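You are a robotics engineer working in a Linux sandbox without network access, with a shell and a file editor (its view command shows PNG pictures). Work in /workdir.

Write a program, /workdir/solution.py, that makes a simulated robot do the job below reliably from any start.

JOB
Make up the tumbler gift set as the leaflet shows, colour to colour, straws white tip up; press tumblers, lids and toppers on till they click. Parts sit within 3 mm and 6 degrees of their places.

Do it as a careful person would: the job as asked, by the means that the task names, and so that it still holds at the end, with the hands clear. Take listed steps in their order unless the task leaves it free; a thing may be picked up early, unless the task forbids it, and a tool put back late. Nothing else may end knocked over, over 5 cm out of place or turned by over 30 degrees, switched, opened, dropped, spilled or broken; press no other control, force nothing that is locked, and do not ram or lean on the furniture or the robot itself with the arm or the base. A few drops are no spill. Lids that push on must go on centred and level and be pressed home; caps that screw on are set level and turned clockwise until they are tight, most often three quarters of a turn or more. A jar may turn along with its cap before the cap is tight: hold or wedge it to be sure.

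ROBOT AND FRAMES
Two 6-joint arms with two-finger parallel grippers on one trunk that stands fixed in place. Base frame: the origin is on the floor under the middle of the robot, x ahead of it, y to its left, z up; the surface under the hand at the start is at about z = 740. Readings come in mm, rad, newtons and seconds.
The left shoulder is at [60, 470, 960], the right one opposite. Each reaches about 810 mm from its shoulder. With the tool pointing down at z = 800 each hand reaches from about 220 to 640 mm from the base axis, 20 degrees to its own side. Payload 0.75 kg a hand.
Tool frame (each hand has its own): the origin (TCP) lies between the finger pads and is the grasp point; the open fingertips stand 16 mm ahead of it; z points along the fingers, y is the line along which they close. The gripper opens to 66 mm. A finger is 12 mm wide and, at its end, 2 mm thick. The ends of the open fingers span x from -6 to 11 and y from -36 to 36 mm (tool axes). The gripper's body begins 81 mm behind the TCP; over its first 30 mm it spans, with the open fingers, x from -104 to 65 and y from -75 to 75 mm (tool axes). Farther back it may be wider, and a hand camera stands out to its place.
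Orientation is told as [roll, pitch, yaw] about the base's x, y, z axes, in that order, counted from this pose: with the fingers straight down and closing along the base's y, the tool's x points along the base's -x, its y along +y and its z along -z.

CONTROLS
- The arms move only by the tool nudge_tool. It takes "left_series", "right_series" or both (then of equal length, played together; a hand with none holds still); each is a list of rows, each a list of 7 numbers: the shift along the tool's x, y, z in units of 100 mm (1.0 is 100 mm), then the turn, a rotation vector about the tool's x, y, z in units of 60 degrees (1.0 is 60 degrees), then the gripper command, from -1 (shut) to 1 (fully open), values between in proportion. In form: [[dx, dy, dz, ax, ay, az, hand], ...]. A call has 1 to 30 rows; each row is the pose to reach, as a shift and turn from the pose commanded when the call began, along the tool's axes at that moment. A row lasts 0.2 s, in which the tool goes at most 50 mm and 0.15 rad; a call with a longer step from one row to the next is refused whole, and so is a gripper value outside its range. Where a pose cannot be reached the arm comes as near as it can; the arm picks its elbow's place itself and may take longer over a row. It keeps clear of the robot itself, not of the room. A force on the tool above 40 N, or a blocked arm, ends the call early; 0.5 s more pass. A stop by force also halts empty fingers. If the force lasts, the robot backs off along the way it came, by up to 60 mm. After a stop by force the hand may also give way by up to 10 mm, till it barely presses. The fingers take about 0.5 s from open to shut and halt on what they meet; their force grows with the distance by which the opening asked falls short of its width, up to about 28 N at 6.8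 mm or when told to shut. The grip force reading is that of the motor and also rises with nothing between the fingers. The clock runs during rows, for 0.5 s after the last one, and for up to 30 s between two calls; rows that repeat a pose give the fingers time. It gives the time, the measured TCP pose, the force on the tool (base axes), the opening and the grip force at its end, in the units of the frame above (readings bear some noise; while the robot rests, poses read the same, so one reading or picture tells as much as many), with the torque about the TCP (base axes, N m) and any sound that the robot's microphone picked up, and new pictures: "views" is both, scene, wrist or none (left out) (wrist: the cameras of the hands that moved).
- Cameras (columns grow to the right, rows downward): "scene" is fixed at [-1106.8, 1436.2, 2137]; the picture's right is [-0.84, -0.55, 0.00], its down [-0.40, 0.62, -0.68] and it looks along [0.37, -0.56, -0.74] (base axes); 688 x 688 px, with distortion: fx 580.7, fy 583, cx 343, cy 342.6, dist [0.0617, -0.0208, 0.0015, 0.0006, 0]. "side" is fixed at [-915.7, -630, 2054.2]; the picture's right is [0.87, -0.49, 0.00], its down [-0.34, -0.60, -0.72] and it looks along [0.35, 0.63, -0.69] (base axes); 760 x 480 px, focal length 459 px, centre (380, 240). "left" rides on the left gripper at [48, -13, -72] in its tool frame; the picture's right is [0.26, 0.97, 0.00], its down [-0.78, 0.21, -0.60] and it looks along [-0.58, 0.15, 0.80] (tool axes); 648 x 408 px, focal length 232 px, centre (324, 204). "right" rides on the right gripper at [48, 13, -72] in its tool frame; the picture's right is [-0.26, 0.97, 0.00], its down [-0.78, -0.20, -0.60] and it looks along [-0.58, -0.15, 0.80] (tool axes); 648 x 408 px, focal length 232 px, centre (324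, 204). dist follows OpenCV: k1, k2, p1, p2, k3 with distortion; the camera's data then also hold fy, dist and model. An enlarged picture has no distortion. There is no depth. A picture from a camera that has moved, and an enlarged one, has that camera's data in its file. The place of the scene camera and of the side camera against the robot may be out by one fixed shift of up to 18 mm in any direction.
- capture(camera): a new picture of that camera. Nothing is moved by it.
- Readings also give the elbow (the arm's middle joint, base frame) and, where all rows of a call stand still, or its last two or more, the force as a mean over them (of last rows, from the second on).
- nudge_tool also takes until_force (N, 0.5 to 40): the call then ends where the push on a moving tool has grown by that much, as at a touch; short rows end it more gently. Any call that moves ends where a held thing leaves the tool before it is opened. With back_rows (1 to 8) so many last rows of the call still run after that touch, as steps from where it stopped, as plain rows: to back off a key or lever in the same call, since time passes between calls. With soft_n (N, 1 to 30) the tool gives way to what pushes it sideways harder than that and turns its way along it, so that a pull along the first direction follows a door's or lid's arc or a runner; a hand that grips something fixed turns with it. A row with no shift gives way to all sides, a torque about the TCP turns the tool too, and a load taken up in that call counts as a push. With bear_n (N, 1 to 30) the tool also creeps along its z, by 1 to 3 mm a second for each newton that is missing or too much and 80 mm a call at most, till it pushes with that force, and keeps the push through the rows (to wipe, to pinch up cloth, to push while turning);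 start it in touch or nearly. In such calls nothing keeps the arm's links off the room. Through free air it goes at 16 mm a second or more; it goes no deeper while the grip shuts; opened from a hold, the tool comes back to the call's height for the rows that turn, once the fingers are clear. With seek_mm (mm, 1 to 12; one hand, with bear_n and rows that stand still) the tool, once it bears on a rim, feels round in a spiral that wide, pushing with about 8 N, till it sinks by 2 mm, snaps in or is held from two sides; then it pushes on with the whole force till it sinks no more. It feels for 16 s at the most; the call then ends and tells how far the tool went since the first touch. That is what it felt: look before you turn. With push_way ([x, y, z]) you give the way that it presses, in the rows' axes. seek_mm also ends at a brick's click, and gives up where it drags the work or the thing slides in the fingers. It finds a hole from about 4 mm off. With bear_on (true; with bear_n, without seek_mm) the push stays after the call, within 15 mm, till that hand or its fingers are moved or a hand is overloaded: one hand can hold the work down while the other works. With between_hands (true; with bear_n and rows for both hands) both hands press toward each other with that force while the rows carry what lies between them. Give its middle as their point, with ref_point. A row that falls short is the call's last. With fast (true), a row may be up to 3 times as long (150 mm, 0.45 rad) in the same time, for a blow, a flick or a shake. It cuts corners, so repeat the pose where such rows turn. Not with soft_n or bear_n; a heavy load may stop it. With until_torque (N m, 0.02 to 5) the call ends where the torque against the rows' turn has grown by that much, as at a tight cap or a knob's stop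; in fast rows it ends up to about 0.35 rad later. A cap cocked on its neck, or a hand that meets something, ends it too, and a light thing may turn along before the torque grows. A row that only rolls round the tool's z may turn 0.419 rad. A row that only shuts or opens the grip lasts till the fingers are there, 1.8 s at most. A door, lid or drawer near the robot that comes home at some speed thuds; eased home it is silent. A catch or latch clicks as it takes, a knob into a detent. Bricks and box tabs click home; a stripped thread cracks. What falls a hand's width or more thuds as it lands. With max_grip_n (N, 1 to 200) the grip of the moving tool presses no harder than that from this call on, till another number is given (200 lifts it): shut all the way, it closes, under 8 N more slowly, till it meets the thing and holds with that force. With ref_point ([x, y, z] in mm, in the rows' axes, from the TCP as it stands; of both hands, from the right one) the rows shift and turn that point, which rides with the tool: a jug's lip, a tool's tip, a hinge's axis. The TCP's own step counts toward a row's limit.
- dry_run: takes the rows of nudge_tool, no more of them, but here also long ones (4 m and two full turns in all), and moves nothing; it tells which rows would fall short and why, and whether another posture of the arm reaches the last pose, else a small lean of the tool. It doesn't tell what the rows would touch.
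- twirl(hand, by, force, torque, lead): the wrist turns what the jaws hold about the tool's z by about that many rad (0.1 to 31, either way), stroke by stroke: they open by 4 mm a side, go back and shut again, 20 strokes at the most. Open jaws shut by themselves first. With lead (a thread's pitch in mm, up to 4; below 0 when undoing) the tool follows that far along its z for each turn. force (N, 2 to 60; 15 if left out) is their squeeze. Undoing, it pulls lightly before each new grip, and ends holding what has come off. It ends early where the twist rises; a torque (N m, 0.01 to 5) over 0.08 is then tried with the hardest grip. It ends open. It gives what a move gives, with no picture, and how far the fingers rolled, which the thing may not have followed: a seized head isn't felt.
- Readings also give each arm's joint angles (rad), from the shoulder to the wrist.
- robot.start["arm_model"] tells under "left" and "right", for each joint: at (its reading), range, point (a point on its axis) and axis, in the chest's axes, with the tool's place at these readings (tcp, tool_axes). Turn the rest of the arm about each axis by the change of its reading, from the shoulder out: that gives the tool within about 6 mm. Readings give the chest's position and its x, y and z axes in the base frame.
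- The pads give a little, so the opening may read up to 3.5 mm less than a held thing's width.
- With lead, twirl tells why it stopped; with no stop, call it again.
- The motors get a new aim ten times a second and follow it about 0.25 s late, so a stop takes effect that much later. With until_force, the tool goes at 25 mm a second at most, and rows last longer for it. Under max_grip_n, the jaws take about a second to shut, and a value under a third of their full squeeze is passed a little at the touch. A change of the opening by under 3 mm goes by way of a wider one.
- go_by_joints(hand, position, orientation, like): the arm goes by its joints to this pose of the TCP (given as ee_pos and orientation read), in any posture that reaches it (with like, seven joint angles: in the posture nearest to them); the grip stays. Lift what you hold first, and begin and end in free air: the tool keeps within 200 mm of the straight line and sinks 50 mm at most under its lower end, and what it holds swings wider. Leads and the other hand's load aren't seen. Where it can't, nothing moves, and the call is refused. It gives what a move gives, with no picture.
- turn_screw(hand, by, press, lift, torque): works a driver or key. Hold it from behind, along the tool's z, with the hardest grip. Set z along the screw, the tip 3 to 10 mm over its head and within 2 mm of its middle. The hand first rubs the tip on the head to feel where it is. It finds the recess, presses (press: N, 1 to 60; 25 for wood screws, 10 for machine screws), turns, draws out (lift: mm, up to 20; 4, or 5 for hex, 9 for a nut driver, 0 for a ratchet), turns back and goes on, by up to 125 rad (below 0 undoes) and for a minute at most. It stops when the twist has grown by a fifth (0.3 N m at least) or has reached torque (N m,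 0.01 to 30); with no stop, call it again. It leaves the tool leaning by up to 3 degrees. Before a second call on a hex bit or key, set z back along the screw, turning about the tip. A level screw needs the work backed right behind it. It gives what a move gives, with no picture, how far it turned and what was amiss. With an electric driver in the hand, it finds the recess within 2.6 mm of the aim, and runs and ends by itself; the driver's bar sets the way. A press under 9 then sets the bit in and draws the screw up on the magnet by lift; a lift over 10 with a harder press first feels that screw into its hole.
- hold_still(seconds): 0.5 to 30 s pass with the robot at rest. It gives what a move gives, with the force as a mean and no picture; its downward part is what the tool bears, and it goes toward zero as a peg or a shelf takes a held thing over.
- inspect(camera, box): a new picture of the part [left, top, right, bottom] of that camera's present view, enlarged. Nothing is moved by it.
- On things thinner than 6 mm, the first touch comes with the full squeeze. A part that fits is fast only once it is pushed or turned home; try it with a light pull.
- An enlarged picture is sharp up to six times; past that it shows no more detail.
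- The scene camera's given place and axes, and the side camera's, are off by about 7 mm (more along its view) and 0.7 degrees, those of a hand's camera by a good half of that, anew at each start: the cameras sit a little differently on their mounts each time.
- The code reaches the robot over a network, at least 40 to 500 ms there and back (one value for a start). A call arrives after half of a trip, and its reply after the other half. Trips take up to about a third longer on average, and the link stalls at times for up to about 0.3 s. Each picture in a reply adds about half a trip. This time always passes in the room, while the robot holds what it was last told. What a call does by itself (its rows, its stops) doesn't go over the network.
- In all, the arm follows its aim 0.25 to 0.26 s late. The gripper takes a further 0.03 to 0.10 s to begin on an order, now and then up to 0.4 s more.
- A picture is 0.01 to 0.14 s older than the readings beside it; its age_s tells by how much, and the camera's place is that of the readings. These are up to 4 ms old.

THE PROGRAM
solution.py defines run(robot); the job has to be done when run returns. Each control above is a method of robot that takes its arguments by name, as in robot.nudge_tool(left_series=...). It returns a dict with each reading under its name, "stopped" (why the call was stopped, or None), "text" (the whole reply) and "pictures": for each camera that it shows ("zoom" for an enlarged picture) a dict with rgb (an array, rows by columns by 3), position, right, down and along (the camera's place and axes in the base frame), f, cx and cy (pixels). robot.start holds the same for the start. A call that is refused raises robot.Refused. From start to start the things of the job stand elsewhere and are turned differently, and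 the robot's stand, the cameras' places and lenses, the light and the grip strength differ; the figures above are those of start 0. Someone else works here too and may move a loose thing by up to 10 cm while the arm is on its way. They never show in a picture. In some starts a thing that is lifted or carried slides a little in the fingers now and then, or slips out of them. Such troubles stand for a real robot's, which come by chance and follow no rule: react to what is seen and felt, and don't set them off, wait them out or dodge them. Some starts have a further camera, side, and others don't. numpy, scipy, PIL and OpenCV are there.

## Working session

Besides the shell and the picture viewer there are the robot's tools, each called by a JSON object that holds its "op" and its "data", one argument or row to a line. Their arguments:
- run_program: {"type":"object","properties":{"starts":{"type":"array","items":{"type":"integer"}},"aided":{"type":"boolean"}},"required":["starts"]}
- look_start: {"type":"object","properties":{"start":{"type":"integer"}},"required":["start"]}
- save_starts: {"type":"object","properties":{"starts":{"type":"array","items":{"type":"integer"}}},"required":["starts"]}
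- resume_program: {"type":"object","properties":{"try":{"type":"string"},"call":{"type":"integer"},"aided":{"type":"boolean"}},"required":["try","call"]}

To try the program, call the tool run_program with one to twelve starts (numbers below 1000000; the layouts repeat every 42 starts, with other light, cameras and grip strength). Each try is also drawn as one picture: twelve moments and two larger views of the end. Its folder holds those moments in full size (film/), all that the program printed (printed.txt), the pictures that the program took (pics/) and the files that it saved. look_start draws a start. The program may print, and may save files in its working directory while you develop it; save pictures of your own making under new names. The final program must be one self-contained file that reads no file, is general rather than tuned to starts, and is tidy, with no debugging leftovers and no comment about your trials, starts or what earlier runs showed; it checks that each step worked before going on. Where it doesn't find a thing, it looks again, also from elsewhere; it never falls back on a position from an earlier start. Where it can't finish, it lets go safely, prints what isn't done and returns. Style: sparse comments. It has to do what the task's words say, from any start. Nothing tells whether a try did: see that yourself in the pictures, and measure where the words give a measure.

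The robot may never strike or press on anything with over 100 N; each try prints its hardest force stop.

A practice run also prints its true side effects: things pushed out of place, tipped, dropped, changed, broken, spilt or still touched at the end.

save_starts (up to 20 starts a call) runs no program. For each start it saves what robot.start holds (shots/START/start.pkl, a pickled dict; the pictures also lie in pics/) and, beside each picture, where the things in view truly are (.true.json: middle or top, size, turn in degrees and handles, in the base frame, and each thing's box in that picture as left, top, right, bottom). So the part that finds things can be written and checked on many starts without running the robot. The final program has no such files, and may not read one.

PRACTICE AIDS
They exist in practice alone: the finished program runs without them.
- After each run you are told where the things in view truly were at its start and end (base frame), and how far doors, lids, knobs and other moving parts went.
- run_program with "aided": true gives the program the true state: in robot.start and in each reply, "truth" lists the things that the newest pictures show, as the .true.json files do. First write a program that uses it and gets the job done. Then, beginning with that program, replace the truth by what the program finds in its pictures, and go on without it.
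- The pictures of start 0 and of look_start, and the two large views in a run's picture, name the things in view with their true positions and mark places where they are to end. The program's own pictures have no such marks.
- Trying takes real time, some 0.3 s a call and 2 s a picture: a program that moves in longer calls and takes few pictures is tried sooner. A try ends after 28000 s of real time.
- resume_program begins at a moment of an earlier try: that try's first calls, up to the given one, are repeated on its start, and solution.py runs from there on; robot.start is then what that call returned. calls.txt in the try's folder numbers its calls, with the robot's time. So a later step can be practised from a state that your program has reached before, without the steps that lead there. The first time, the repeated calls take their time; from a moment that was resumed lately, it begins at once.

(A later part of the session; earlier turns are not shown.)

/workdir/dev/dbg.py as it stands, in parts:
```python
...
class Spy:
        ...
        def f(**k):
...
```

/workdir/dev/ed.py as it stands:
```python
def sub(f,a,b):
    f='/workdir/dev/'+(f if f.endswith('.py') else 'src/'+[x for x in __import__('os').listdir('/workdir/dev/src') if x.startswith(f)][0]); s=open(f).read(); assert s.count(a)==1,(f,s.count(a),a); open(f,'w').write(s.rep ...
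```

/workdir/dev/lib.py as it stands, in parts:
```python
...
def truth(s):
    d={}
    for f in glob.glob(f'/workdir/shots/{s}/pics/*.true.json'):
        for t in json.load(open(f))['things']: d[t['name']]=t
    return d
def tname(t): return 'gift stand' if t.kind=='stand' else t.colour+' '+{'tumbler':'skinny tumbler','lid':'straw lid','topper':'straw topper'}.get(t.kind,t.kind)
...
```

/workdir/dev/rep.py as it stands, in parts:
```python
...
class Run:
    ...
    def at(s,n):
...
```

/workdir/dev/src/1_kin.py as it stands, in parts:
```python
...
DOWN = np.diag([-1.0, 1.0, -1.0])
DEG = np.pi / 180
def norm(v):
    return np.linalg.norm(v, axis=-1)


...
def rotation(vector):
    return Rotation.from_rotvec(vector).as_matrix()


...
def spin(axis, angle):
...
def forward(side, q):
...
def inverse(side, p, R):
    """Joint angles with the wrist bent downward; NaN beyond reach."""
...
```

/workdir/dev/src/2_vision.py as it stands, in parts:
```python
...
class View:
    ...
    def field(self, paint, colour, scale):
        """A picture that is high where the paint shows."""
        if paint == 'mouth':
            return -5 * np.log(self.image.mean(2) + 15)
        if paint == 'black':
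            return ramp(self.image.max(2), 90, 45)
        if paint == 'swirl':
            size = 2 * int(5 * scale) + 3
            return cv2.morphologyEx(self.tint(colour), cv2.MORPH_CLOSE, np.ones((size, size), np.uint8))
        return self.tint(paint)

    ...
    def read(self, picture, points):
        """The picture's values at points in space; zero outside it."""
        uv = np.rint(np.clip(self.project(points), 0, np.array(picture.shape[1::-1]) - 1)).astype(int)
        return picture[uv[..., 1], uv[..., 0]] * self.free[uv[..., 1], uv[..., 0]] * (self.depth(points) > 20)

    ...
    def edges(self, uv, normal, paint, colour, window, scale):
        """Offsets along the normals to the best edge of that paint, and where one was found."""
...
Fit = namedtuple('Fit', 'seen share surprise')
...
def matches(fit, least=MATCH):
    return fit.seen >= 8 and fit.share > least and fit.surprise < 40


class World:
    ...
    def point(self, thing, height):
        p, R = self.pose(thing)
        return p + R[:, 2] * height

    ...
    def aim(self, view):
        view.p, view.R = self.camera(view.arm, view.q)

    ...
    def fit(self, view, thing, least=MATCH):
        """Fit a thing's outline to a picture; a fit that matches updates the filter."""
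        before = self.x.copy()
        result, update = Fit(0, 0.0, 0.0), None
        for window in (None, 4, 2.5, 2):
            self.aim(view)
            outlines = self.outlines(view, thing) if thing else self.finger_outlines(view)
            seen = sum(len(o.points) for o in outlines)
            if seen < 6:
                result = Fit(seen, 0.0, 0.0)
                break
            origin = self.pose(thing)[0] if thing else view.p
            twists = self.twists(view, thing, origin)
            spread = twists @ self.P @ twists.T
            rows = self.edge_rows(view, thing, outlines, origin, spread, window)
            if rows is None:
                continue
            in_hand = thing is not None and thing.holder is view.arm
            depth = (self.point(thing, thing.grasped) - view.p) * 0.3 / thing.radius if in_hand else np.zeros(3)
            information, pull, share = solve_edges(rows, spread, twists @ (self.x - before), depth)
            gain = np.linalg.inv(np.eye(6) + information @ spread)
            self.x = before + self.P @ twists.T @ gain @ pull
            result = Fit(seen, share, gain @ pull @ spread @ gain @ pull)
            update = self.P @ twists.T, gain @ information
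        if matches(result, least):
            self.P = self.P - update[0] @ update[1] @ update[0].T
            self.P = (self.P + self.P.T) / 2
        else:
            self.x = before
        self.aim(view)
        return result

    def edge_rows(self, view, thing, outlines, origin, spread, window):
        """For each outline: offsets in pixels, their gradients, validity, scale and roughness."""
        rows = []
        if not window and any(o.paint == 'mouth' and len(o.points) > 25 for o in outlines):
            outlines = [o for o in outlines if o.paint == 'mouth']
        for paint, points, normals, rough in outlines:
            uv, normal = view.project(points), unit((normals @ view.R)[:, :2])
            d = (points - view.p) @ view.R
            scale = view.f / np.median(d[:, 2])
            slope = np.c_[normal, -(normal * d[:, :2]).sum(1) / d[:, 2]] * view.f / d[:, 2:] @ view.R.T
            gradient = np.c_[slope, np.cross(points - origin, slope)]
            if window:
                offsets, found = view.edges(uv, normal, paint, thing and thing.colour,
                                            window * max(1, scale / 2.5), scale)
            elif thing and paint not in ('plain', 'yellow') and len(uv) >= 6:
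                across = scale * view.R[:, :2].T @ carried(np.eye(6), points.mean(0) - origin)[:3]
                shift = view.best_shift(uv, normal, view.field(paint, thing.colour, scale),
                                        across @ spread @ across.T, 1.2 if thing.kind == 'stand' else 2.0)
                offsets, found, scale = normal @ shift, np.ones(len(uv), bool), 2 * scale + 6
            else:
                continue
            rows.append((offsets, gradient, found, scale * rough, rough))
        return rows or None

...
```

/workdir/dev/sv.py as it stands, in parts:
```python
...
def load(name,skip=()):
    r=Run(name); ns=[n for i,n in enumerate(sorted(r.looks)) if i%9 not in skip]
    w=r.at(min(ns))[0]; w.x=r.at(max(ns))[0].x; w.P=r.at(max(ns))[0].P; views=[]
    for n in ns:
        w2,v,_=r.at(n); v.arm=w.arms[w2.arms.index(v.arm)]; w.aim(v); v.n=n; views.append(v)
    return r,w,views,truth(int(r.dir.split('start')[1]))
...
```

```bash
cd /workdir; cat dev/dbg.py dev/m1.py dev/m2.py; cat dev/nt.sh dev/ed.py; cat dev/rep.py dev/loc.py
```

```text
import pickle, time, copy, os
np.set_printoptions(linewidth=200,suppress=True,precision=1)
class Debug:
    def __init__(s): s.looks=[]; s.servos=[]; s.log=[]; s.T={}; s.t0=time.time(); s.out=open('notes.txt','w') if os.environ.get('OFFLINE') is None else None
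    def note(s,*a):
        a=[x*1000 if isinstance(x,np.ndarray) and x.shape==(6,) else x for x in a]
        print(f'[{len(s.log)}]',*a,file=s.out,flush=True)
    def force(s,arm): return 'F',np.array(s.last[arm.name+'_wrist_force']).tolist(),s.last[arm.name+'_gripper_force']
    def servo(s,arm,before,path,way,commands,free):
        s.servos.append(dict(n=len(s.log),side=arm.side,before=before,path=path,way=way,cmd=commands,q=arm.q,trim=arm.trim.copy(),free=free,payload=arm.payload,F=s.last[arm.name+'_wrist_force'],tq=s.last[arm.name+'_torque']))
    def look(s,job,view,things):
        im,free=view.image,view.free; view.image=view.free=None; t=view.tints; view.tints={}
        s.looks.append((len(s.log),pickle.dumps(pack(job.world,view,things)))); view.image,view.free,view.tints=im,free,t
    def looked(s,job,view,fits):
        s.note('  look',view.arm.name[0],f'f{view.f:.0f}',' | '.join(f'{t} {f.seen} {f.share:.2f} {f.surprise:.0f}'+('' if matches(f) else ' !!') for t,f in fits.items()))
    def name(s,t): return 'gift stand' if t.kind=='stand' else t.colour+' '+{'tumbler':'skinny tumbler','lid':'straw lid','topper':'straw topper'}.get(t.kind,t.kind)
    def state(s,job,thing,tag):
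        w=job.world; msg=''
        if s.aided:
            job.driver.call('capture',camera=(thing.holder or s.arm).name); a=s.T.get(s.name(thing)); b=s.T.get(s.name(job.base_of(thing)))
            msg=f"TRUE {a['centre']} z{a['foot_top_z']} tilt {a['tilt']} base {b['centre']} z{b['foot_top_z']} t{b['tilt']}"
        s.arm=thing.holder or s.arm
        s.note(' ',tag,'est off',w.pose(thing)[0]-job.seat(thing),'lean',w.pose(thing)[1][:2,2]/DEG,'click' if job.driver.clicked else '',s.force(s.arm),s.arm.gap,msg)
    def plan(s,job,thing,plan):
        h=plan.hold
        if h:
            a=job.world.pose(thing)[1][:,2]
            s.note(f'{thing}: {h.arm.name} cost {plan.cost:.1f} tilt {np.arctan2(-a@h.R[:,0],-a@h.R[:,2])/DEG:.0f} yaw {bearing(h.R[:,1])/DEG-90:.0f} h {h.height:.0f} axis z {a[2]:.2f}',plan.spot,plan.meeting and plan.meeting[0])
        else:
            g=job.grip_of(thing); s.note(f'  held cost {plan.cost:.1f} tilt {g.tilt[0]/DEG:.0f} h {g.height[0]:.0f}',plan.spot,plan.meeting and plan.meeting[0],plan.taker and (plan.taker.height,plan.taker.R[:,2]))
    def located(s,job,thing):
        w=job.world; a=s.T.get(s.name(thing)) if s.aided else None
        s.note(f'located {thing}',*(['NOT'] if thing.p is None else [w.point(thing,thing.height/2),w.pose(thing)[1][:,2]*100]),a and f"TRUE {a['centre']} z{a['foot_top_z']} tilt {a['tilt']} yaw {a['yaw']}")
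    def mishap(s,thing,m):
        import traceback
        s.note(f'MISHAP {thing}: {m}'+('' if isinstance(m,Mishap) else traceback.format_exc()))
    def save(s):
        pickle.dump(dict(looks=s.looks,servos=s.servos,log=s.log),open('log.pkl','wb')); print('calls',len(s.log),'wall',round(time.time()-s.t0),'sim',s.last['time_s'])
def pack(w,view,things):
    ix=lambda a:None if a is None else w.arms.index(a)
    return dict(x=w.x,P=w.P,arms=[dict(name=a.name,side=a.side,q=a.q,gap=a.gap,balance=a.balance) for a in w.arms],arm=ix(view.arm),
        things=[(t.kind,t.colour,t.slot.start,t.p,t.R,ix(t.holder),t.seated) for t in w.things],grasped=[t.grasped for t in w.things],want=[w.things.index(t) for t in things])
DBG=Debug()
class Spy:
    open_last=0
    def __init__(s,robot):
        s.r=robot; s.start=robot.start; s.Refused=robot.Refused; DBG.aided='truth' in robot.start; s.seen(robot.start)
    def seen(s,o):
        if 'left_ee_pos' in o: DBG.last=o
        for t in o.get('truth') or []: DBG.T[t['name']]=t
    def __getattr__(s,name):
        def f(**k):
            if name=='nudge_tool' and s.open_last:
                for row in next(iter(k.values()))[-s.open_last:]: row[6]=1.0
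                s.open_last=0
            t=time.time(); o=getattr(s.r,name)(**k); s.seen(o); d=dict(o); d['wall']=time.time()-t
            d['pictures']={c:{a:b for a,b in p.items() if a!='rgb'} for c,p in o.get('pictures',{}).items()}; DBG.log.append((name,k,d))
            odd=[l for l in o['text'].split('\n') if 'cx and cy' not in l and l!='taken' and l and not l.startswith(('left','right','chest','inspect','nudge_tool time','go_by_joints time','capture','time_s'))]
            if odd or o['stopped']: DBG.note('   TEXT',o['stopped'],odd)
            return o
        return f
def run(robot):
    import traceback
    job=Job(Spy(robot))
    try:
        job.assemble()
    except Exception: traceback.print_exc(); DBG.note(traceback.format_exc())
    finally:
        print('not done:',[str(t) for t in job.parts.values() if not t.seated]); DBG.save()
def drop_test(job,spy,mode,seed):
    rng=np.random.default_rng(seed); done=set(); order=list(rng.permutation(COLOURS)); travel,follow=job.travel,job.driver.follow
    def next_part():
        if len(DBG.log)>640: return None
        for c in order:
            for k in KINDS:
                t=job.parts[k,c]
                if t.seated and k=='topper': return None
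                if t.seated: continue
                if t.counts['steps']<20 and t.counts['mishaps']<4: return t
                break
    def let_go(arm):
        job.driver.grip(arm,0,4); job.driver.call('hold_still',seconds=2); raise Mishap('test drop')
    def mytravel(arm,q):
        t=job.held(arm)
        if not t or t.kind in done: return travel(arm,q)
        done.add(t.kind); w=job.world
        if mode=='flip' and t.kind!='straw':
            spot=job.free_spots(t,lambda S:norm(S-[400,-arm.side*rng.uniform(150,300),740])/60,1)[0]; ax=(ATTITUDES@w.local(t)[1][:,2])[:,2]; R=ATTITUDES[(ax<-.35)&(ax>-.75)]
            for hh in (95,120,150,190):
              pt=spot+UP*hh; c=job.awkwardness(arm,pt,R,60,(0,),[t])
              if c.min()<14:
                travel(arm,job.reading_for(arm,pt,R[c.argmin()])); DBG.note('dropped test flip',pt); job.driver.grip(arm,66,4); let_go(arm)
        def myfollow(a,path,free=True):
            job.driver.follow=follow; k=max(3,int(len(path)*rng.uniform(.2,.95))); spy.open_last=3; DBG.note('dropped test',k,len(path),forward(a.side,path[k-3]).p)
            job.driver.play(a,a.aim_for(path[:k][-30:] if k<=30 else path[:28],0)); let_go(a)
        job.driver.follow=myfollow; travel(arm,q)
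    job.travel=mytravel; job.next_part=next_part
def run(robot):
    import traceback
    spy=Spy(robot); job=Job(spy); mode,n=MODES.get(round(robot.start['left_ee_pos'][0]+robot.start['right_ee_pos'][1],1),('',0))
    if mode: drop_test(job,spy,mode,n)
    try:
        job.assemble()
    except Exception: traceback.print_exc(); DBG.note(traceback.format_exc())
    finally:
        print(mode,'not done:',[str(t) for t in job.parts.values() if not t.seated]); DBG.save()
#!/bin/bash
# nt.sh RUN from to
d=$(ls -d /workdir/runs/${1/_/_start}); awk -v a=$2 -v b=$3 '{n=substr($1,2)+0} n>=a&&n<=b' $d/notes.txt | grep -v "${4:-travel}" | sed -e 's/  */ /g' -e "s/'F', //" -e 's/TRUE//' -e 's/; the commanded pose.*//' | cut -c1-200
def sub(f,a,b):
    f='/workdir/dev/'+(f if f.endswith('.py') else 'src/'+[x for x in __import__('os').listdir('/workdir/dev/src') if x.startswith(f)][0]); s=open(f).read(); assert s.count(a)==1,(f,s.count(a),a); open(f,'w').write(s.replace(a,b,1))
exec(open('/workdir/dev/lib.py').read())
from PIL import Image
class A: pass
class Run:
    def __init__(s,name):
        s.dir=(glob.glob('/workdir/runs/'+name.replace('_','_start')) or glob.glob(f'/workdir/runs/{name}*'))[0]; s.D=pickle.load(open(s.dir+'/log.pkl','rb')); s.log=s.D['log']; s.looks=dict(s.D['looks'])
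        files=[f for f in sorted(glob.glob(s.dir+'/pics/*.png'),key=lambda f:int(os.path.basename(f).split('_')[0])) if not os.path.basename(f).startswith('000') and not f.endswith(('scene.png','side.png'))]
        calls=[i+1 for i,(n,k,o) in enumerate(s.log) for c in o['pictures'] if c not in('scene','side')]
        s.file=dict(zip(calls,files))
    def truth(s,n,first=False):
        T={}
        for _,k,o in s.log[:n]:
            for t in o.get('truth') or []: T[t['name']]=t
        return T
    def pic(s,n):
        p=dict(next(iter(s.log[n-1][2]['pictures'].values()))); p['rgb']=np.array(Image.open(s.file[n]).convert('RGB')); return p
    def at(s,n):
        d=pickle.loads(s.looks[n]); arms=[]
        for a in d['arms']:
            b=A(); b.__dict__.update(a); arms.append(b)
        w=World(arms)
        for kind,col,i,p,R,h,seated in d['things']:
            t=Thing(kind,col,i); t.p,t.R,t.holder,t.seated=p,R,None if h is None else arms[h],seated; w.things.append(t)
        for t,g in zip(w.things,d["grasped"]): t.grasped=g
        w.x,w.P=d['x'],d['P']
        return w,w.view(arms[d['arm']],s.pic(n)),[w.things[i] for i in d['want']]
if __name__=='__main__':
    r=Run(sys.argv[1]); ims=[]; raw='raw' in sys.argv; k=float(os.environ.get('K',1.2))
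    for n in [int(a) for a in sys.argv[2:] if a.isdigit()] or sorted(r.looks):
        w,v,ts=r.at(n); print(n,[(str(t),w.fit(v,t)) for t in ts])
        im=draw(w,v,ts,k) if not raw else cv2.resize(np.clip(v.image,0,255).astype(np.uint8),None,fx=k,fy=k,interpolation=cv2.INTER_CUBIC)[::-1,::-1,::-1].copy()
        im=cv2.resize(im,(int(648*k),int(408*k))); cv2.putText(im,str(n),(5,20),0,.7,(0,255,255),2); ims.append(im)
    sheet(ims,int(os.environ.get('C',2)))
import sys,os; _a=sys.argv; sys.argv=['x']; __name__='x'; os.environ['OFFLINE']='1'
exec(open('/workdir/dev/rep.py').read()); exec(open('/workdir/dev/dbg.py').read())
import resource
def scout(w):
    s=Scout.__new__(Scout); s.world=w; s.arms=w.arms; s.cautions=[]; s.stand=w.things[0]; s.parts={(t.kind,t.colour):t for t in w.things[1:16]}; s.clutter={}; return s
def views_in(r,w,ns):
    out=[]
    for n in ns:
        w2,v,_=r.at(n); v.arm=w.arms[w2.arms.index(v.arm)]; out.append(v)
    return out
if _a[0].endswith('loc.py'):
    r=Run(_a[1]); kind,col=_a[2].split(':'); ns=[n for n in sorted(r.looks) if int(_a[3])<=n<=int(_a[4])]
    sv=[n for n in sorted(r.looks) if not pickle.loads(r.looks[n])['want']][:20]; first=[n for n in sorted(r.looks) if pickle.loads(r.looks[n])['want']][0]
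    w0,_,_=r.at(first); s0=scout(w0); V0=views_in(r,w0,sv); t0=time.time(); s0.revisit(V0,0)
    sc=w0.scene()
    w,_,_=r.at(ns[0]); s=scout(w); t=s.parts[kind,col]; s.first_views=V0; s.first_scene=[(w.things[w0.things.index(a)],b,c) for a,b,c in sc]; V=views_in(r,w,ns); print(ns)
    a=r.truth(ns[-1])[tname(t)]; print({k:a[k] for k in('centre','tilt','yaw','foot_top_z')})
    t.p=None; t.holder=None; t.last=np.array(a['centre'],float); t0=time.time(); s.revisit(V,4); S=s.sightings(t,V,t.last); print(time.time()-t0)
    for m,ax in S[:2]:
        P=Traces(t,V,m,w.scene()).poses(m+np.outer(np.linspace(-.2,.2,9),ax)*t.height); s.adopt(t,V,P); print(time.time()-t0,t.p)
        if t.p is not None: sheet([draw(w,v,[t],1.2) for v in sorted(V,key=lambda v:-sum(len(o.points) for o in w.outlines(v,t)))[:4]]); break
    print('MB',resource.getrusage(0).ru_maxrss/1000)
```

```bash
cd /workdir; ls runs; cat dev/lib.py; cat dev/sm.py; bash dev/nt.sh 010_0 212 260 | cut -c1-180
```

```text
003_start0
004_start3
004_start8
005_start3
006_start3
007_start4
008_start11
008_start2
008_start20
008_start23
008_start25
008_start26
008_start28
008_start9
009_start11
009_start2
009_start4
009_start9
010_start0
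010_start1
010_start23
010_start7
import glob,pickle,sys,json,os,time
if os.path.exists("/workdir/pics/m.png"): os.remove("/workdir/pics/m.png")
for _f in sorted(glob.glob('/workdir/dev/src/*.py')): exec(compile(open(_f).read(),_f,'exec'))
np.set_printoptions(linewidth=200,suppress=True,precision=2)
def truth(s):
    d={}
    for f in glob.glob(f'/workdir/shots/{s}/pics/*.true.json'):
        for t in json.load(open(f))['things']: d[t['name']]=t
    return d
def tname(t): return 'gift stand' if t.kind=='stand' else t.colour+' '+{'tumbler':'skinny tumbler','lid':'straw lid','topper':'straw topper'}.get(t.kind,t.kind)
def tpose(t,T):
    a=T[tname(t)]; p=np.r_[a['centre'][:2],a['foot_top_z'][0]]; R=spin(2,a['yaw']*DEG)
    if t.kind=='stand': p=p+6*R[:,1]
    return p,R
def draw(w,v,things=None,k=1.5):
    im=cv2.resize(np.clip(v.image,0,255).astype(np.uint8),None,fx=k,fy=k,interpolation=cv2.INTER_CUBIC); w.aim(v)
    for t in (things or w.known()):
        for paint,X,N,ro in (w.outlines(v,t) if t else w.finger_outlines(v)):
            uv=v.project(X); n=unit((N@v.R)[:,:2]); sc=v.f/np.median(v.depth(X)); d,ok=v.edges(uv,n,paint,t and t.colour,2*max(1,sc/2.5),sc)
            for a,b,g in zip(uv,d,ok):
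                c=(0,255,0) if g and abs(b)<max(.9,.3*sc*ro) else (255,255,0) if g else (255,0,0)
                cv2.circle(im,tuple(np.round(((a+.5)*k-.5)*8).astype(int)),8,c,-1,cv2.LINE_AA,3)
    m=cv2.resize(v.free,None,fx=k,fy=k)>.5
    cv2.drawContours(im,cv2.findContours(m.astype(np.uint8),cv2.RETR_LIST,cv2.CHAIN_APPROX_NONE)[0],-1,(0,120,255),1)
    return im[::-1,::-1,::-1].copy()
def sheet(ims,cols=2,out='/workdir/pics/m.png'):
    ims=ims+[np.zeros_like(ims[0])]*(-len(ims)%cols)
    cv2.imwrite(out,np.vstack([np.hstack(ims[i:i+cols]) for i in range(0,len(ims),cols)]))
# one line per part from notes
import sys,re,glob,numpy as np
def num(s): return [float(x) for x in re.findall(r'-?\d+\.?\d*',s)]
for run in sys.argv[1:]:
  for d in sorted(glob.glob('/workdir/runs/'+(run.replace('_','_start') if '_' in run else run+'_*'))):
    print('==',d[14:]); line=''
    for l in open(d+'/notes.txt'):
        if not l.startswith('['): continue
        n=l[1:l.index(']')]; b=l[l.index(']')+1:].strip()
        m=re.match(r'(\w+) (\w+): (\w)\w+ cost (\S+) tilt (\S+)(.*)',b)
        if m:
            if line: print(line)
            line=f'{n:>3} {m[1][:2]} {m[2][:4]} {m[3]} c{m[4]} t{m[5]}'+(' VIA' if '[' in m[6] else '')
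        elif b.startswith('observe'): line+=' o'+re.search(r'doubt (\S+)',b)[1]
        elif b.startswith('look') and '!!' in b:
            for p in b.split('|'):
                k=re.search(r'(\w+) (\d+) \S+ \d+ !!',p)
                if k and int(k[2])>=15: line+=f' !{b[5]}{k[1][:3]}'
        elif b.startswith(('above','left est','pressed')) and 'TRUE' in b:
            t=num(b.split('TRUE')[1]); line+=f' {b[0].upper()}({t[0]-t[6]:.0f},{t[1]-t[7]:.0f},t{t[5]:.0f})' if 'boot' not in line[:12] else ''
        elif b.startswith('above'): line+=' A'
        elif b.startswith('pushed'): line+=' p%.0f'%num(b.split("'F'")[1])[2]
        elif 'snap' in b: line+=' SNAP'
        elif 'thud' in b: line+=' THUD'
        elif b.startswith('MISHAP'): line+=f'\n      [{n}] '+b[7:110]
        elif b.startswith(('located','dropped')): line+=f'\n      [{n}] '+b[:150]
    print(line)
[214] look l f475 teal boot 5 0.00 0 !! | teal tumbler 168 0.87 0
[215] look r f656 teal boot 9 0.78 0 | teal tumbler 154 0.56 1
[216] left est off [-0.5 -0.5 -0. ] lean [0.1 0.2] click ([-2.9, 1.4, -2.5], 0.0) 66.1  [482.0, 199.0, 831.0] z[766.0, 896.0] tilt 0 base [482.0, 199.0, 775.0] z[762.0, 788.0] t0
[216] home? teal tumbler aside 0.7 high -0.0 lean 0.2 True [-0.5 -0.2 65. ]
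[216] pink tumbler: left cost 0.0 tilt 10 yaw 10 h 109 axis z 1.00 None None
[219] look l f487 pink tumbler 225 0.18 3 !!
[219] MISHAP pink tumbler: the pink tumbler is not where it was
[227] sightings 0.19 [ 530.9 -600.3 895.8] [ 0.1 -1. -0.1] 0.12 [677. 137.9 800.7] [-0.2 0.8 0.5] 0.56 [607.3 535.5 811. ] [ 0.2 0. -1. ] 0.01 [682.6 99.7 774.5] [0.4 0.9 0.1] 0.15
[233] pose 0.64 merit -334 [610.7 529.1 815. ] [-0.1 -0.1 1. ] ['234 0.13', '234 0.36', '234 0.29']
[233] pose 0.64 merit -270 [610.3 532.1 812.9] [ 0.1 0.1 -1. ] ['143 0.15', '142 0.11', '135 0.28']
```

```bash
cd /workdir; bash dev/nt.sh 010_0 260 365 | grep -v -e servo | cut -c1-200; K=1.1 python3 dev/rep.py 010_0 219 283 229 231
```

```text
[274] sightings 0.65 [618.2 536.2 809.5] [-0.1 -0. 1. ] 0.43 [700. 719.1 835.2] [-0.7 -0.6 0.2]
[281] pose 0.66 merit -130 [612.8 536.2 807.1] [ 0.1 0. -1. ] ['132 0.29', '140 0.54', '142 0.20']
[281] pose 0.66 merit 366 [611.9 535.2 805.5] [-0. -0. 1.] ['233 0.67', '233 0.82', '232 0.80']
[281] located pink tumbler [611.9 535.2 805.5] [ -1.4 -1. 100. ]  [618.0, 534.0, 805.0] z[740.0, 870.0] tilt 0 yaw -15.0
[281] pink tumbler: left cost 0.3 tilt 10 yaw -40 h 109 axis z 1.00 None None
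[283] look l f521 pink tumbler 225 0.15 1 !!
[283] MISHAP pink tumbler: the pink tumbler is not where it was
[291] sightings 0.19 [ 529.5 -547.5 904.7] [-0.1 1. 0.1] 0.10 [674. 141.5 802.7] [-0.2 0.8 0.5] 0.55 [611.8 530.2 813.9] [-0.1 -0.1 1. ] 0.16 [547.4 511.9 860.1] [-0.7 -0.2 0.6]
[297] pose 0.65 merit -276 [611. 531.4 811.8] [ 0.1 0.2 -1. ] ['143 0.11', '143 0.10', '132 0.30']
[297] pose 0.65 merit -409 [610.6 531.1 814.7] [-0. -0.1 1. ] ['233 0.10', '233 0.15', '233 0.37']
[338] sightings 0.65 [617. 535.2 812.2] [-0.2 -0.1 1. ]
[345] pose 0.68 merit -381 [612.6 532.9 812.5] [-0.1 -0.1 1. ] ['233 0.25', '234 0.17', '234 0.27']
[345] pose 0.68 merit -249 [615.6 534.9 808.1] [ 0.1 0.1 -1. ] ['132 0.13', '132 0.37', '139 0.08']
[345] MISHAP pink tumbler: the pink tumbler was not found
[353] sightings 0.18 [ 552.1 -528.4 895.9] [0. 1. 0.1] 0.13 [683.3 149.2 800.7] [ 0.2 -0.8 -0.5] 0.55 [609.9 533.9 812.8] [-0.1 -0.1 1. ] 0.24 [568.4 537. 855.9] [-0.8 -0.1 0.6] 0.04 [672.3 109.3 774.
[359] pose 0.65 merit -299 [610.9 531.8 815.5] [-0. -0.1 1. ] ['234 0.12', '234 0.35', '233 0.39']
[359] pose 0.65 merit -260 [610.2 530.4 813.2] [ 0.1 0.2 -1. ] ['145 0.11', '143 0.12', '132 0.36']
219 [('pink tumbler', Fit(seen=225, share=np.float64(0.18222222222222223), surprise=np.float64(3.0468871149417494)))]
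283 [('pink tumbler', Fit(seen=225, share=np.float64(0.1511111111111111), surprise=np.float64(1.323620030392504)))]
229 []
231 []
```

View /workdir/pics/m.png

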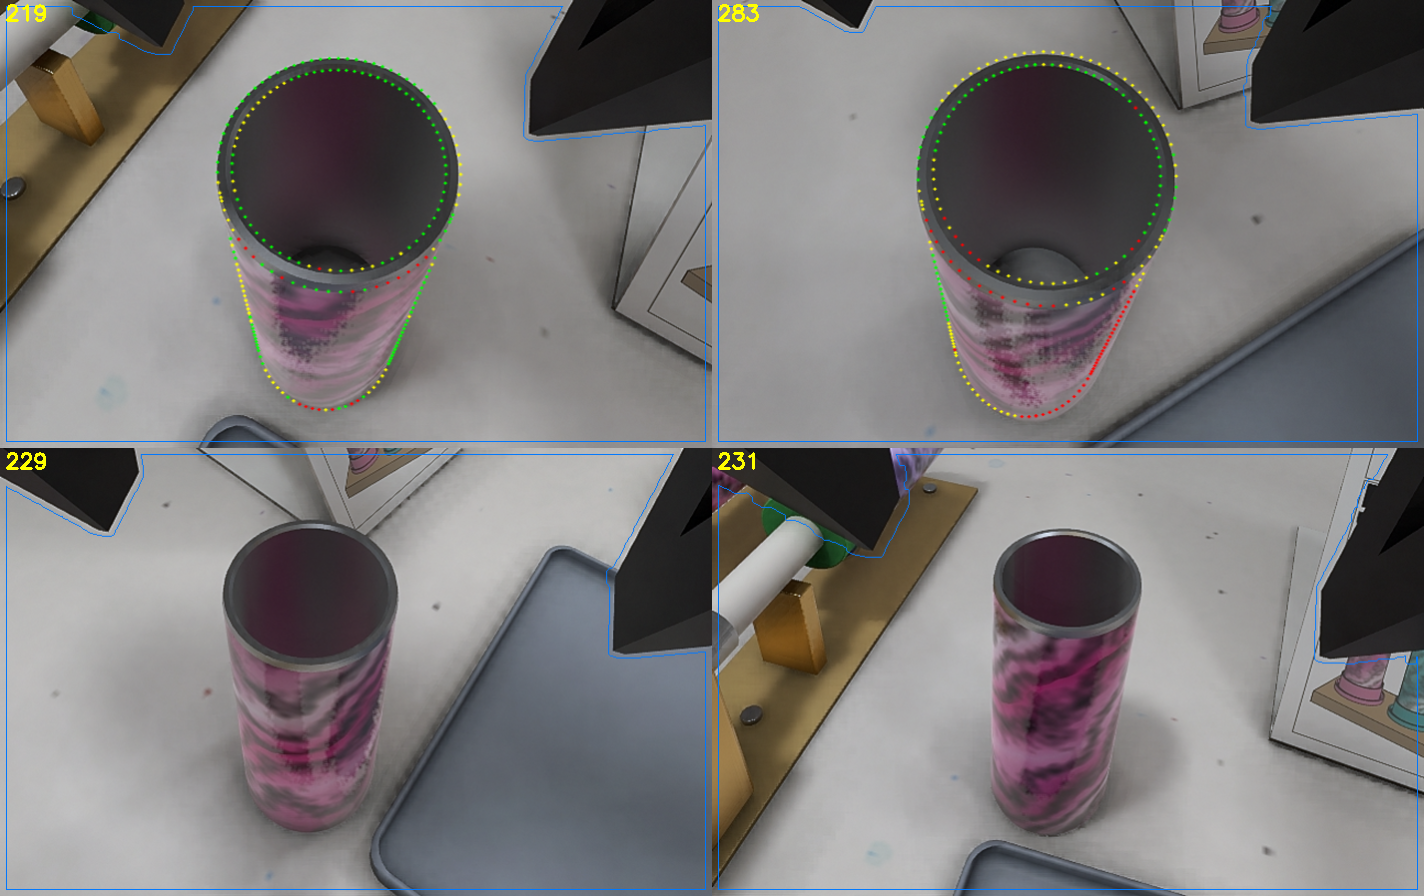

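```bash
cd /workdir; cp -r dev/src dev/src_010; cat > /tmp/e.py <<'EOF'
exec(open('/workdir/dev/ed.py').read())
sub('2','''        before = self.x.copy()
        result, update = Fit(0, 0.0, 0.0), None
        for window in (None, 4, 2.5, 2):
            self.aim(view)
''','''        before, tries = self.x, []
        for lead in ('mouth', 'plain', 'swirl', None) if thing and thing.kind == 'tumbler' else ('any', None):
            self.x = before
            tries.append(self.descend(view, thing, lead) + (self.x,))
            if matches(tries[-1][0], 0.7) or tries[0][0].seen < 6:
                break
        result, update, self.x = max(tries, key=lambda option: option[0].share - option[0].surprise / 200)
        if matches(result, least):
            self.P = self.P - update[0] @ update[1] @ update[0].T
            self.P = (self.P + self.P.T) / 2
        else:
            self.x = before
        self.aim(view)
        return result

    def descend(self, view, thing, lead):
        """Shift the outline of the leading paint as a whole, then let it close in on the edges."""
        before, result, update = self.x, Fit(0, 0.0, 0.0), None
        for window in (None if lead else 6, 4, 2.5, 2):
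            self.aim(view)
''')
sub('2','''                result = Fit(seen, 0.0, 0.0)
                break
''','''                return Fit(seen, 0.0, 0.0), None
            if not window:
                leading = [o for o in outlines if o.paint == lead and len(o.points) > 25]
                outlines = leading or [o for o in outlines if o.paint not in ('plain', 'yellow')]
''')
sub('2','''        if matches(result, least):
            self.P = self.P - update[0] @ update[1] @ update[0].T
            self.P = (self.P + self.P.T) / 2
        else:
            self.x = before
        self.aim(view)
        return result

    def edge_rows''','''        return result, update

    def edge_rows''')
sub('2','''        if not window and any(o.paint == 'mouth' and len(o.points) > 25 for o in outlines):
            outlines = [o for o in outlines if o.paint == 'mouth']
''','')
sub('2',"elif thing and paint not in ('plain', 'yellow') and len(uv) >= 6:","elif thing and len(uv) >= 6:")
sub('2',"if paint == 'mouth':\n            return -5","if paint in ('mouth', 'plain'):\n            return -5")
EOF
python3 /tmp/e.py
cat > dev/bench.py <<'EOF'
# bench.py SRC RUN... : refit all wanted things in all looks; true-prior shares and false matches after a 14-30 mm shift
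import sys,os; _a=sys.argv; sys.argv=['x']; __name__='x'; os.environ['OFFLINE']='1'
exec(open('/workdir/dev/rep.py').read().replace("exec(open('/workdir/dev/lib.py').read())","exec(open('/workdir/dev/lib.py').read().replace('dev/src/','dev/%s/'))"%_a[1]))
rng=np.random.default_rng(0); out=[]
for name in _a[2:]:
    r=Run(name)
    for n in sorted(r.looks):
        if not pickle.loads(r.looks[n])['want']: continue
        w,v,ts=r.at(n); T=r.truth(n)
        for t in ts:
            a=T.get(tname(t)); err=norm(w.point(t,t.height/2)[:2]-a['centre'][:2]) if a and t.kind!='stand' else 0
            x,P,p=w.x.copy(),w.P.copy(),t.p.copy(); g=None
            if not t.holder and n%2:
                t.p=p+spin(2,rng.uniform(0,7))[:,0]*rng.uniform(16,30); g=w.fit(v,t); w.x,w.P,t.p=x,P,p
            t0=time.time(); f=w.fit(v,t); out.append((name,n,t.kind,t.colour,bool(t.holder),err,tuple(f),g and tuple(g),time.time()-t0,w.point(t,t.height/2)))
pickle.dump(out,open(f'/tmp/bench_{_a[1]}.pkl','wb'))
EOF
cat > dev/bsum.py <<'EOF'
import pickle,sys,numpy as np
for s in sys.argv[1:]:
    O=pickle.load(open(f'/tmp/bench_{s}.pkl','rb')); print(s,'t',np.mean([o[8] for o in O]).round(3))
    m=lambda f:f[0]>=8 and f[1]>.45 and f[2]<40
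    for k in 'stand boot tumbler lid straw topper'.split():
        A=[o for o in O if o[2]==k and o[6][0]>=15 and o[5]<14]; G=[o for o in A if o[7]]
        print(f'  {k:8} n {len(A)} fail {sum(not m(o[6]) for o in A)} share p10 {np.percentile([o[6][1] for o in A],10):.2f} med {np.median([o[6][1] for o in A]):.2f} shifted {len(G)} match {sum(m(o[7]) for o in G)} poor {sum(m(o[7]) and o[7][1]<o[6][1]-.15 for o in G)}',[f'{o[0]}:{o[1]}' for o in A if not m(o[6])][:10])
EOF
export OMP_NUM_THREADS=1 OPENBLAS_NUM_THREADS=1
time ( python3 dev/bench.py src_010 009_11 009_2 009_4 009_9 010_0 010_23 & python3 dev/bench.py src 009_11 009_2 009_4 009_9 010_0 010_23; wait ); python3 dev/bsum.py src_010 src
```

```text
src_010 t 0.047
  stand    n 125 fail 0 share p10 0.79 med 0.89 shifted 61 match 0 poor 0 []
  boot     n 251 fail 2 share p10 0.90 med 0.97 shifted 80 match 0 poor 0 ['009_2:178', '009_9:85']
  tumbler  n 324 fail 8 share p10 0.65 med 0.83 shifted 118 match 0 poor 0 ['009_2:162', '009_2:164', '009_2:258', '009_2:290', '009_9:313', '010_0:219', '010_0:283', '010_23:259']
  lid      n 272 fail 0 share p10 0.88 med 0.97 shifted 77 match 0 poor 0 []
  straw    n 351 fail 6 share p10 0.72 med 0.94 shifted 130 match 3 poor 3 ['009_2:505', '009_2:513', '009_4:523', '009_9:516', '010_0:702', '010_23:447']
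  topper   n 232 fail 69 share p10 0.02 med 0.90 shifted 43 match 0 poor 0 ['009_11:561', '009_11:566', '009_11:568', '009_11:569', '009_11:575', '009_11:582', '009_11:591', '009_11:603', '009_11:604', '009_11:638']
src t 0.05
  stand    n 125 fail 0 share p10 0.79 med 0.89 shifted 61 match 0 poor 0 []
  boot     n 251 fail 2 share p10 0.90 med 0.97 shifted 80 match 0 poor 0 ['009_2:178', '009_9:85']
  tumbler  n 324 fail 1 share p10 0.67 med 0.83 shifted 118 match 1 poor 1 ['009_9:313']
  lid      n 272 fail 0 share p10 0.88 med 0.97 shifted 77 match 0 poor 0 []
  straw    n 351 fail 4 share p10 0.72 med 0.94 shifted 130 match 3 poor 3 ['009_2:505', '009_2:513', '009_9:516', '010_0:702']
  topper   n 232 fail 58 share p10 0.03 med 0.91 shifted 43 match 0 poor 0 ['009_11:568', '009_11:569', '009_11:575', '009_11:582', '009_11:591', '009_11:603', '009_11:604', '009_11:638', '009_11:641', '009_11:644']
real	3m27.961s
user	6m16.323s
sys	0m1.445s
```

```bash
cd /workdir; python3 - <<'EOF'
import pickle
O=pickle.load(open('/tmp/bench_src.pkl','rb')); m=lambda f:f[0]>=8 and f[1]>.45 and f[2]<40
for o in O:
    if o[6][0]>=15 and not m(o[6]) and (o[2]!='topper' or o[0].startswith('010')) or o[7] and m(o[7]) and o[5]<14: print(o[:5],round(o[5]),[round(x,2) for x in o[6]],o[7] and [round(x,2) for x in o[7]])
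EOF
bash dev/nt.sh 010_1 392 402 xxx; bash dev/nt.sh 010_1 572 598 xxx
```

```text
('009_11', 251, 'lid', 'teal', False) 60 [86, np.float64(0.0), np.float64(0.0)] [88, np.float64(0.0), np.float64(0.0)]
('009_2', 178, 'boot', 'purple', False) 4 [16, np.float64(0.06), np.float64(0.15)] None
('009_2', 401, 'straw', 'pink', False) 4 [53, np.float64(0.91), np.float64(2.36)] [51, np.float64(0.69), np.float64(21.38)]
('009_2', 443, 'straw', 'purple', False) 5 [36, np.float64(0.94), np.float64(1.87)] [38, np.float64(0.5), np.float64(3.38)]
('009_2', 505, 'straw', 'teal', False) 7 [52, np.float64(0.4), np.float64(0.35)] [36, np.float64(0.08), np.float64(0.13)]
('009_2', 513, 'straw', 'teal', False) 7 [52, np.float64(0.4), np.float64(1.16)] [32, np.float64(0.09), np.float64(0.41)]
('009_9', 85, 'boot', 'teal', True) 5 [56, np.float64(0.2), np.float64(0.16)] None
('009_9', 313, 'tumbler', 'pink', False) 4 [33, np.float64(0.39), np.float64(0.15)] [91, np.float64(0.09), np.float64(0.01)]
('009_9', 389, 'straw', 'teal', False) 5 [63, np.float64(0.73), np.float64(5.94)] [54, np.float64(0.54), np.float64(5.41)]
('009_9', 516, 'straw', 'purple', False) 4 [54, np.float64(0.26), np.float64(3.44)] None
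('010_0', 47, 'boot', 'purple', False) 87 [108, np.float64(0.0), np.float64(0.0)] [90, np.float64(0.0), np.float64(0.0)]
('010_0', 702, 'straw', 'teal', False) 5 [49, np.float64(0.43), np.float64(0.61)] None
('010_0', 702, 'topper', 'teal', True) 6 [25, np.float64(0.2), np.float64(1.05)] None
('010_23', 311, 'tumbler', 'pink', False) 3 [79, np.float64(0.68), np.float64(1.53)] [37, np.float64(0.51), np.float64(1.06)]
[392] look l f389 teal boot 86 0.99 1
[392] servo [0.7 0.4 1.1]
[393] gap 58.2 ([-0.7, 0.4, 0.5], 28.6)
[395] look l f232 teal boot 67 1.00 0
[395] held cost 18.2 tilt -159 h 12 None [300. 0. 930.] (np.float64(18.89429598921695), array([0.9, 0.3, 0.3]))
[395] travel left lift 240 pull 0 spare 2 ends [23.2 60. ]
[398] look l f232 teal boot 70 1.00 0
[398] travel right lift 0 pull 80 spare 3 ends [60. 29.6]
[400] MISHAP teal boot: the right arm was stopped: out of reach
[402] travel left lift 150 pull 0 spare 12 ends [60. 40.]
[573] look r f306 purple straw 117 0.46 0
[573] servo [0.1 1.3 2.3]
[574] servo [0.2 0.5 1.5]
[575] gap 6.8 ([-4.9, -8.2, 0.5], 29.0)
[577] retry Fit(seen=48, share=np.float64(0.20833333333333334), surprise=np.float64(0.2972554250926634))
[577] look r f232 purple straw 48 0.21 0 !!
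[577] held cost 2.7 tilt -79 h 111 None [300. 70. 850.] (np.float64(151.6398812714348), array([ 0.9, 0.4, -0. ]))
[577] travel right lift 0 pull 0 spare 8 ends [ 2.1 60. ]
[579] retry Fit(seen=48, share=np.float64(0.20833333333333334), surprise=np.float64(0.13475183964599563))
[579] look r f232 purple straw 48 0.21 0 !!
[579] travel left lift 300 pull 0 spare -15 ends [60. 24.5]
[581] MISHAP purple straw: the left arm was stopped: out of reach
[583] held cost 6.7 tilt -79 h 111 None [300. 70. 850.] (np.float64(151.6398812714348), array([ 0.9, 0.4, -0. ]))
[583] travel left lift 60 pull 160 spare 2 ends [ 7.7 60. ]
[585] travel right lift 0 pull 0 spare 36 ends [60. 60.]
[587] retry Fit(seen=48, share=np.float64(0.20833333333333334), surprise=np.float64(0.11012239799780078))
[587] look r f232 purple straw 48 0.21 0 !!
[587] travel left lift 330 pull 0 spare -16 ends [60. 25.3]
[589] MISHAP purple straw: the left arm was stopped: out of reach
[591] held cost 10.7 tilt -79 h 111 None [300. 70. 850.] (np.float64(151.6398812714348), array([ 0.9, 0.4, -0. ]))
[591] travel left lift 60 pull 160 spare 1 ends [ 9.2 60. ]
[593] travel right lift 0 pull 0 spare 36 ends [60. 60.]
[595] retry Fit(seen=48, share=np.float64(0.20833333333333334), surprise=np.float64(0.10659311968459545))
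[595] look r f232 purple straw 48 0.21 0 !!
[595] travel left lift 300 pull 0 spare -16 ends [60. 25.6]
[597] MISHAP purple straw: the left arm was stopped: out of reach
```

```bash
cd /workdir; cat > /tmp/a.py <<'EOF'
import sys,os; sys.argv=['x']; __name__='x'; os.environ['OFFLINE']='1'
exec(open('/workdir/dev/rep.py').read())
r=Run('010_1')
for n in (399,400,580,581,589):
    name,k,o=r.log[n-1]; print(n,name,list(k),[l for l in o['text'].split('\n') if 'reach' in l or 'short' in l])
    for s in ('left','right'): print('  ',s,o[s+'_ee_pos'],o[s+'_joint angles'],o[s+'_elbow'])
S=r.D['servos']
for n in (400,581):
    name,k,o=r.log[n-1]; key=list(k)[0]; s=key.split('_')[0]; side=-1 if s=='left' else 1; rows=np.array(k[key])
    prev=[x for x in r.log[:n-1] if s+'_ee_pos' in x[2]][-1][2]
    p0=np.array(prev[s+'_ee_pos']); R0=Rotation.from_euler('xyz',prev[s+'_orientation']).as_matrix()@DOWN
    for i,row in enumerate(rows):
        p=p0+R0@row[:3]*100; R=R0@rotation(row[3:6]*60*DEG); q=inverse(side,p,R); c=forward(side,q); print(i+1,p.round(0),q,c.wrist.round(0),c.elbow.round(0))
EOF
python3 /tmp/a.py
```

```text
399 nudge_tool ['right_series'] []
   left [310.1, 4.3, 933.3] [0.798, 0.764, 0.0, 1.042, 0.824, 1.583, 0.311] [235.8, 291.4, 1133.6]
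   right [345.2, -392.0, 978.5] [0.869, 0.185, 0.0, 2.133, -1.004, 1.691, 0.278] [135.4, -383.4, 1245.2]
400 nudge_tool ['right_series'] ["right hand out of reach, approached as far as the arm can: row 10 (row 10: the arm would meet the robot's body; short by 9.0 mm and 0.035 rad)"]
   left [310.1, 4.4, 933.4] [0.798, 0.764, 0.0, 1.044, 0.822, 1.583, 0.311] [235.8, 291.4, 1133.6]
   right [286.2, -163.6, 931.1] [1.473, 0.621, 0.0, 2.155, -1.634, 1.775, 0.497] [83.2, -248.6, 1168.1]
580 nudge_tool ['left_series'] []
   left [387.6, 186.5, 1144.4] [1.098, 0.396, 0.0, 1.093, -1.075, 1.96, -0.171] [136.3, 319.4, 1215.8]
   right [307.1, 72.6, 867.5] [1.03, 0.7, 0.0, 1.248, 0.469, 0.843, 0.124] [183.1, -266.8, 1149.6]
581 nudge_tool ['left_series'] ["left hand out of reach, approached as far as the arm can: row 16 (row 16: the arm would meet the robot's body; short by 30.0 mm and 0.0 rad)"]
   left [213.0, -4.3, 911.9] [1.634, 1.018, 0.0, 1.082, -1.332, 1.922, 0.356] [40.1, 183.4, 1065.1]
   right [307.2, 72.8, 867.9] [1.03, 0.7, 0.0, 1.248, 0.469, 0.843, 0.124] [183.1, -266.8, 1149.6]
589 nudge_tool ['left_series'] ["left hand out of reach, approached as far as the arm can: row 17 (row 17: the arm would meet the robot's body; short by 31.0 mm and 0.0 rad)"]
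   left [213.2, -7.5, 912.0] [1.634, 1.028, 0.0, 1.061, -1.339, 1.923, 0.347] [41.8, 183.0, 1064.1]
   right [308.3, 72.6, 868.6] [1.028, 0.698, 0.0, 1.253, 0.478, 0.834, 0.115] [184.4, -267.1, 1152.5]
1 [ 349. -373.  976.] [ 0.93  0.23  2.13 -1.07  1.7   0.3 ] [ 261. -200. 1025.] [ 135. -369. 1239.]
2 [ 351. -352.  974.] [ 0.99  0.27  2.14 -1.13  1.71  0.32] [ 245. -186. 1010.] [ 136. -354. 1233.]
3 [ 352. -329.  971.] [ 1.05  0.32  2.14 -1.2   1.72  0.35] [ 228. -174.  994.] [ 134. -339. 1226.]
4 [ 350. -305.  968.] [ 1.12  0.36  2.14 -1.26  1.72  0.37] [ 210. -163.  979.] [ 131. -324. 1219.]
5 [ 345. -281.  964.] [ 1.18  0.41  2.14 -1.33  1.73  0.39] [ 190. -155.  963.] [ 126. -310. 1212.]
6 [ 338. -255.  959.] [ 1.24  0.45  2.14 -1.39  1.74  0.41] [ 170. -148.  948.] [ 120. -296. 1204.]
7 [ 328. -230.  953.] [ 1.3   0.49  2.15 -1.46  1.75  0.44] [ 150. -143.  933.] [ 111. -282. 1196.]
8 [ 316. -204.  947.] [ 1.37  0.54  2.15 -1.52  1.76  0.46] [ 129. -140.  918.] [ 102. -269. 1187.]
9 [ 300. -179.  939.] [ 1.43  0.58  2.15 -1.59  1.76  0.48] [ 108. -139.  902.] [  91. -257. 1178.]
10 [ 281. -155.  931.] [ 1.49  0.63  2.15 -1.65  1.77  0.51] [  87. -140.  888.] [  78. -247. 1168.]
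11 [ 260. -133.  921.] [ 1.55  0.67  2.15 -1.72  1.78  0.53] [  66. -143.  873.] [  64. -237. 1158.]
12 [ 236. -112.  911.] [ 1.61  0.72  2.16 -1.78  1.79  0.55] [  46. -148.  858.] [  50. -229. 1147.]
13 [ 220. -101.  904.] [ 1.65  0.74  2.16 -1.82  1.79  0.57] [  35. -152.  850.] [  40. -224. 1141.]
14 [214. -97. 902.] [ 1.66  0.75  2.16 -1.84  1.8   0.57] [  31. -154.  847.] [  37. -223. 1139.]
15 [222. -85. 902.] [ 1.64  0.76  2.1  -1.85  1.78  0.54] [  38. -139.  848.] [  43. -221. 1136.]
16 [230. -65. 902.] [ 1.61  0.78  2.03 -1.89  1.75  0.49] [  46. -118.  847.] [  50. -217. 1131.]
17 [241. -41. 903.] [ 1.58  0.81  1.93 -1.93  1.72  0.43] [ 57. -94. 848.] [  58. -212. 1124.]
18 [249. -26. 905.] [ 1.56  0.82  1.87 -1.95  1.7   0.39] [ 64. -80. 849.] [  63. -209. 1120.]
19 [251. -22. 906.] [ 1.55  0.83  1.85 -1.96  1.7   0.38] [ 67. -75. 850.] [  65. -209. 1119.]
20 [251. -22. 906.] [ 1.55  0.83  1.85 -1.96  1.7   0.38] [ 67. -75. 850.] [  65. -209. 1119.]
21 [248. -22. 911.] [ 1.56  0.82  1.86 -1.96  1.7   0.38] [ 64. -76. 854.] [  63. -211. 1122.]
1 [ 372.  157. 1146.] [ 1.18  0.44  1.06 -1.14  1.97 -0.18] [ 244.   26. 1227.] [ 130.  303. 1206.]
2 [ 352.  128. 1147.] [ 1.26  0.48  1.03 -1.21  1.98 -0.18] [ 212.    3. 1216.] [ 119.  288. 1199.]
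3 [ 329.  100. 1148.] [ 1.33  0.52  1.   -1.28  1.98 -0.19] [ 177.  -17. 1205.] [ 107.  275. 1191.]
4 [ 303.   73. 1150.] [ 1.41  0.56  0.97 -1.35  1.99 -0.19] [ 140.  -34. 1193.] [  93.  262. 1182.]
5 [ 273.   49. 1151.] [ 1.49  0.6   0.94 -1.41  2.   -0.2 ] [ 101.  -47. 1181.] [  77.  252. 1173.]
6 [ 240.   26. 1152.] [ 1.57  0.64  0.91 -1.48  2.01 -0.2 ] [  60.  -58. 1169.] [  60.  242. 1164.]
7 [ 219.   14. 1152.] [ 1.62  0.67  0.89 -1.52  2.01 -0.21] [  34.  -62. 1161.] [  49.  238. 1158.]
8 [ 211.   10. 1152.] [ 1.63  0.68  0.89 -1.54  2.01 -0.21] [  26.  -63. 1159.] [  45.  236. 1157.]
9 [ 214.    6. 1132.] [ 1.63  0.7   0.92 -1.52  2.01 -0.16] [  28.  -67. 1138.] [  46.  232. 1151.]
10 [ 213.   -2. 1103.] [ 1.63  0.74  0.94 -1.49  2.   -0.09] [  27.  -74. 1108.] [  45.  224. 1141.]
11 [ 213.   -9. 1065.] [ 1.63  0.8   0.96 -1.46  1.98 -0.  ] [  26.  -80. 1071.] [  44.  214. 1127.]
12 [ 212.  -13. 1027.] [ 1.63  0.85  0.99 -1.42  1.97  0.08] [  25.  -83. 1033.] [  43.  206. 1113.]
13 [211. -13. 989.] [ 1.64  0.91  1.02 -1.39  1.95  0.17] [ 24. -83. 995.] [  42.  198. 1098.]
14 [210. -11. 951.] [ 1.64  0.96  1.04 -1.35  1.94  0.26] [ 23. -81. 957.] [  41.  191. 1083.]
15 [209.  -5. 913.] [ 1.64  1.02  1.07 -1.32  1.93  0.34] [ 23. -77. 920.] [  40.  184. 1067.]
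16 [208.   4. 876.] [ 1.64  1.07  1.09 -1.28  1.91  0.43] [ 22. -69. 883.] [  40.  179. 1051.]
17 [207.  11. 855.] [ 1.64  1.11  1.11 -1.26  1.91  0.48] [ 22. -64. 862.] [  39.  176. 1041.]
18 [207.  13. 848.] [ 1.64  1.12  1.11 -1.25  1.9   0.5 ] [ 22. -61. 854.] [  39.  175. 1038.]
19 [207.  13. 848.] [ 1.64  1.12  1.11 -1.25  1.9   0.5 ] [ 22. -61. 854.] [  39.  175. 1038.]
20 [207.  10. 856.] [ 1.64  1.1   1.1  -1.26  1.9   0.49] [ 22. -65. 865.] [  39.  176. 1043.]
```

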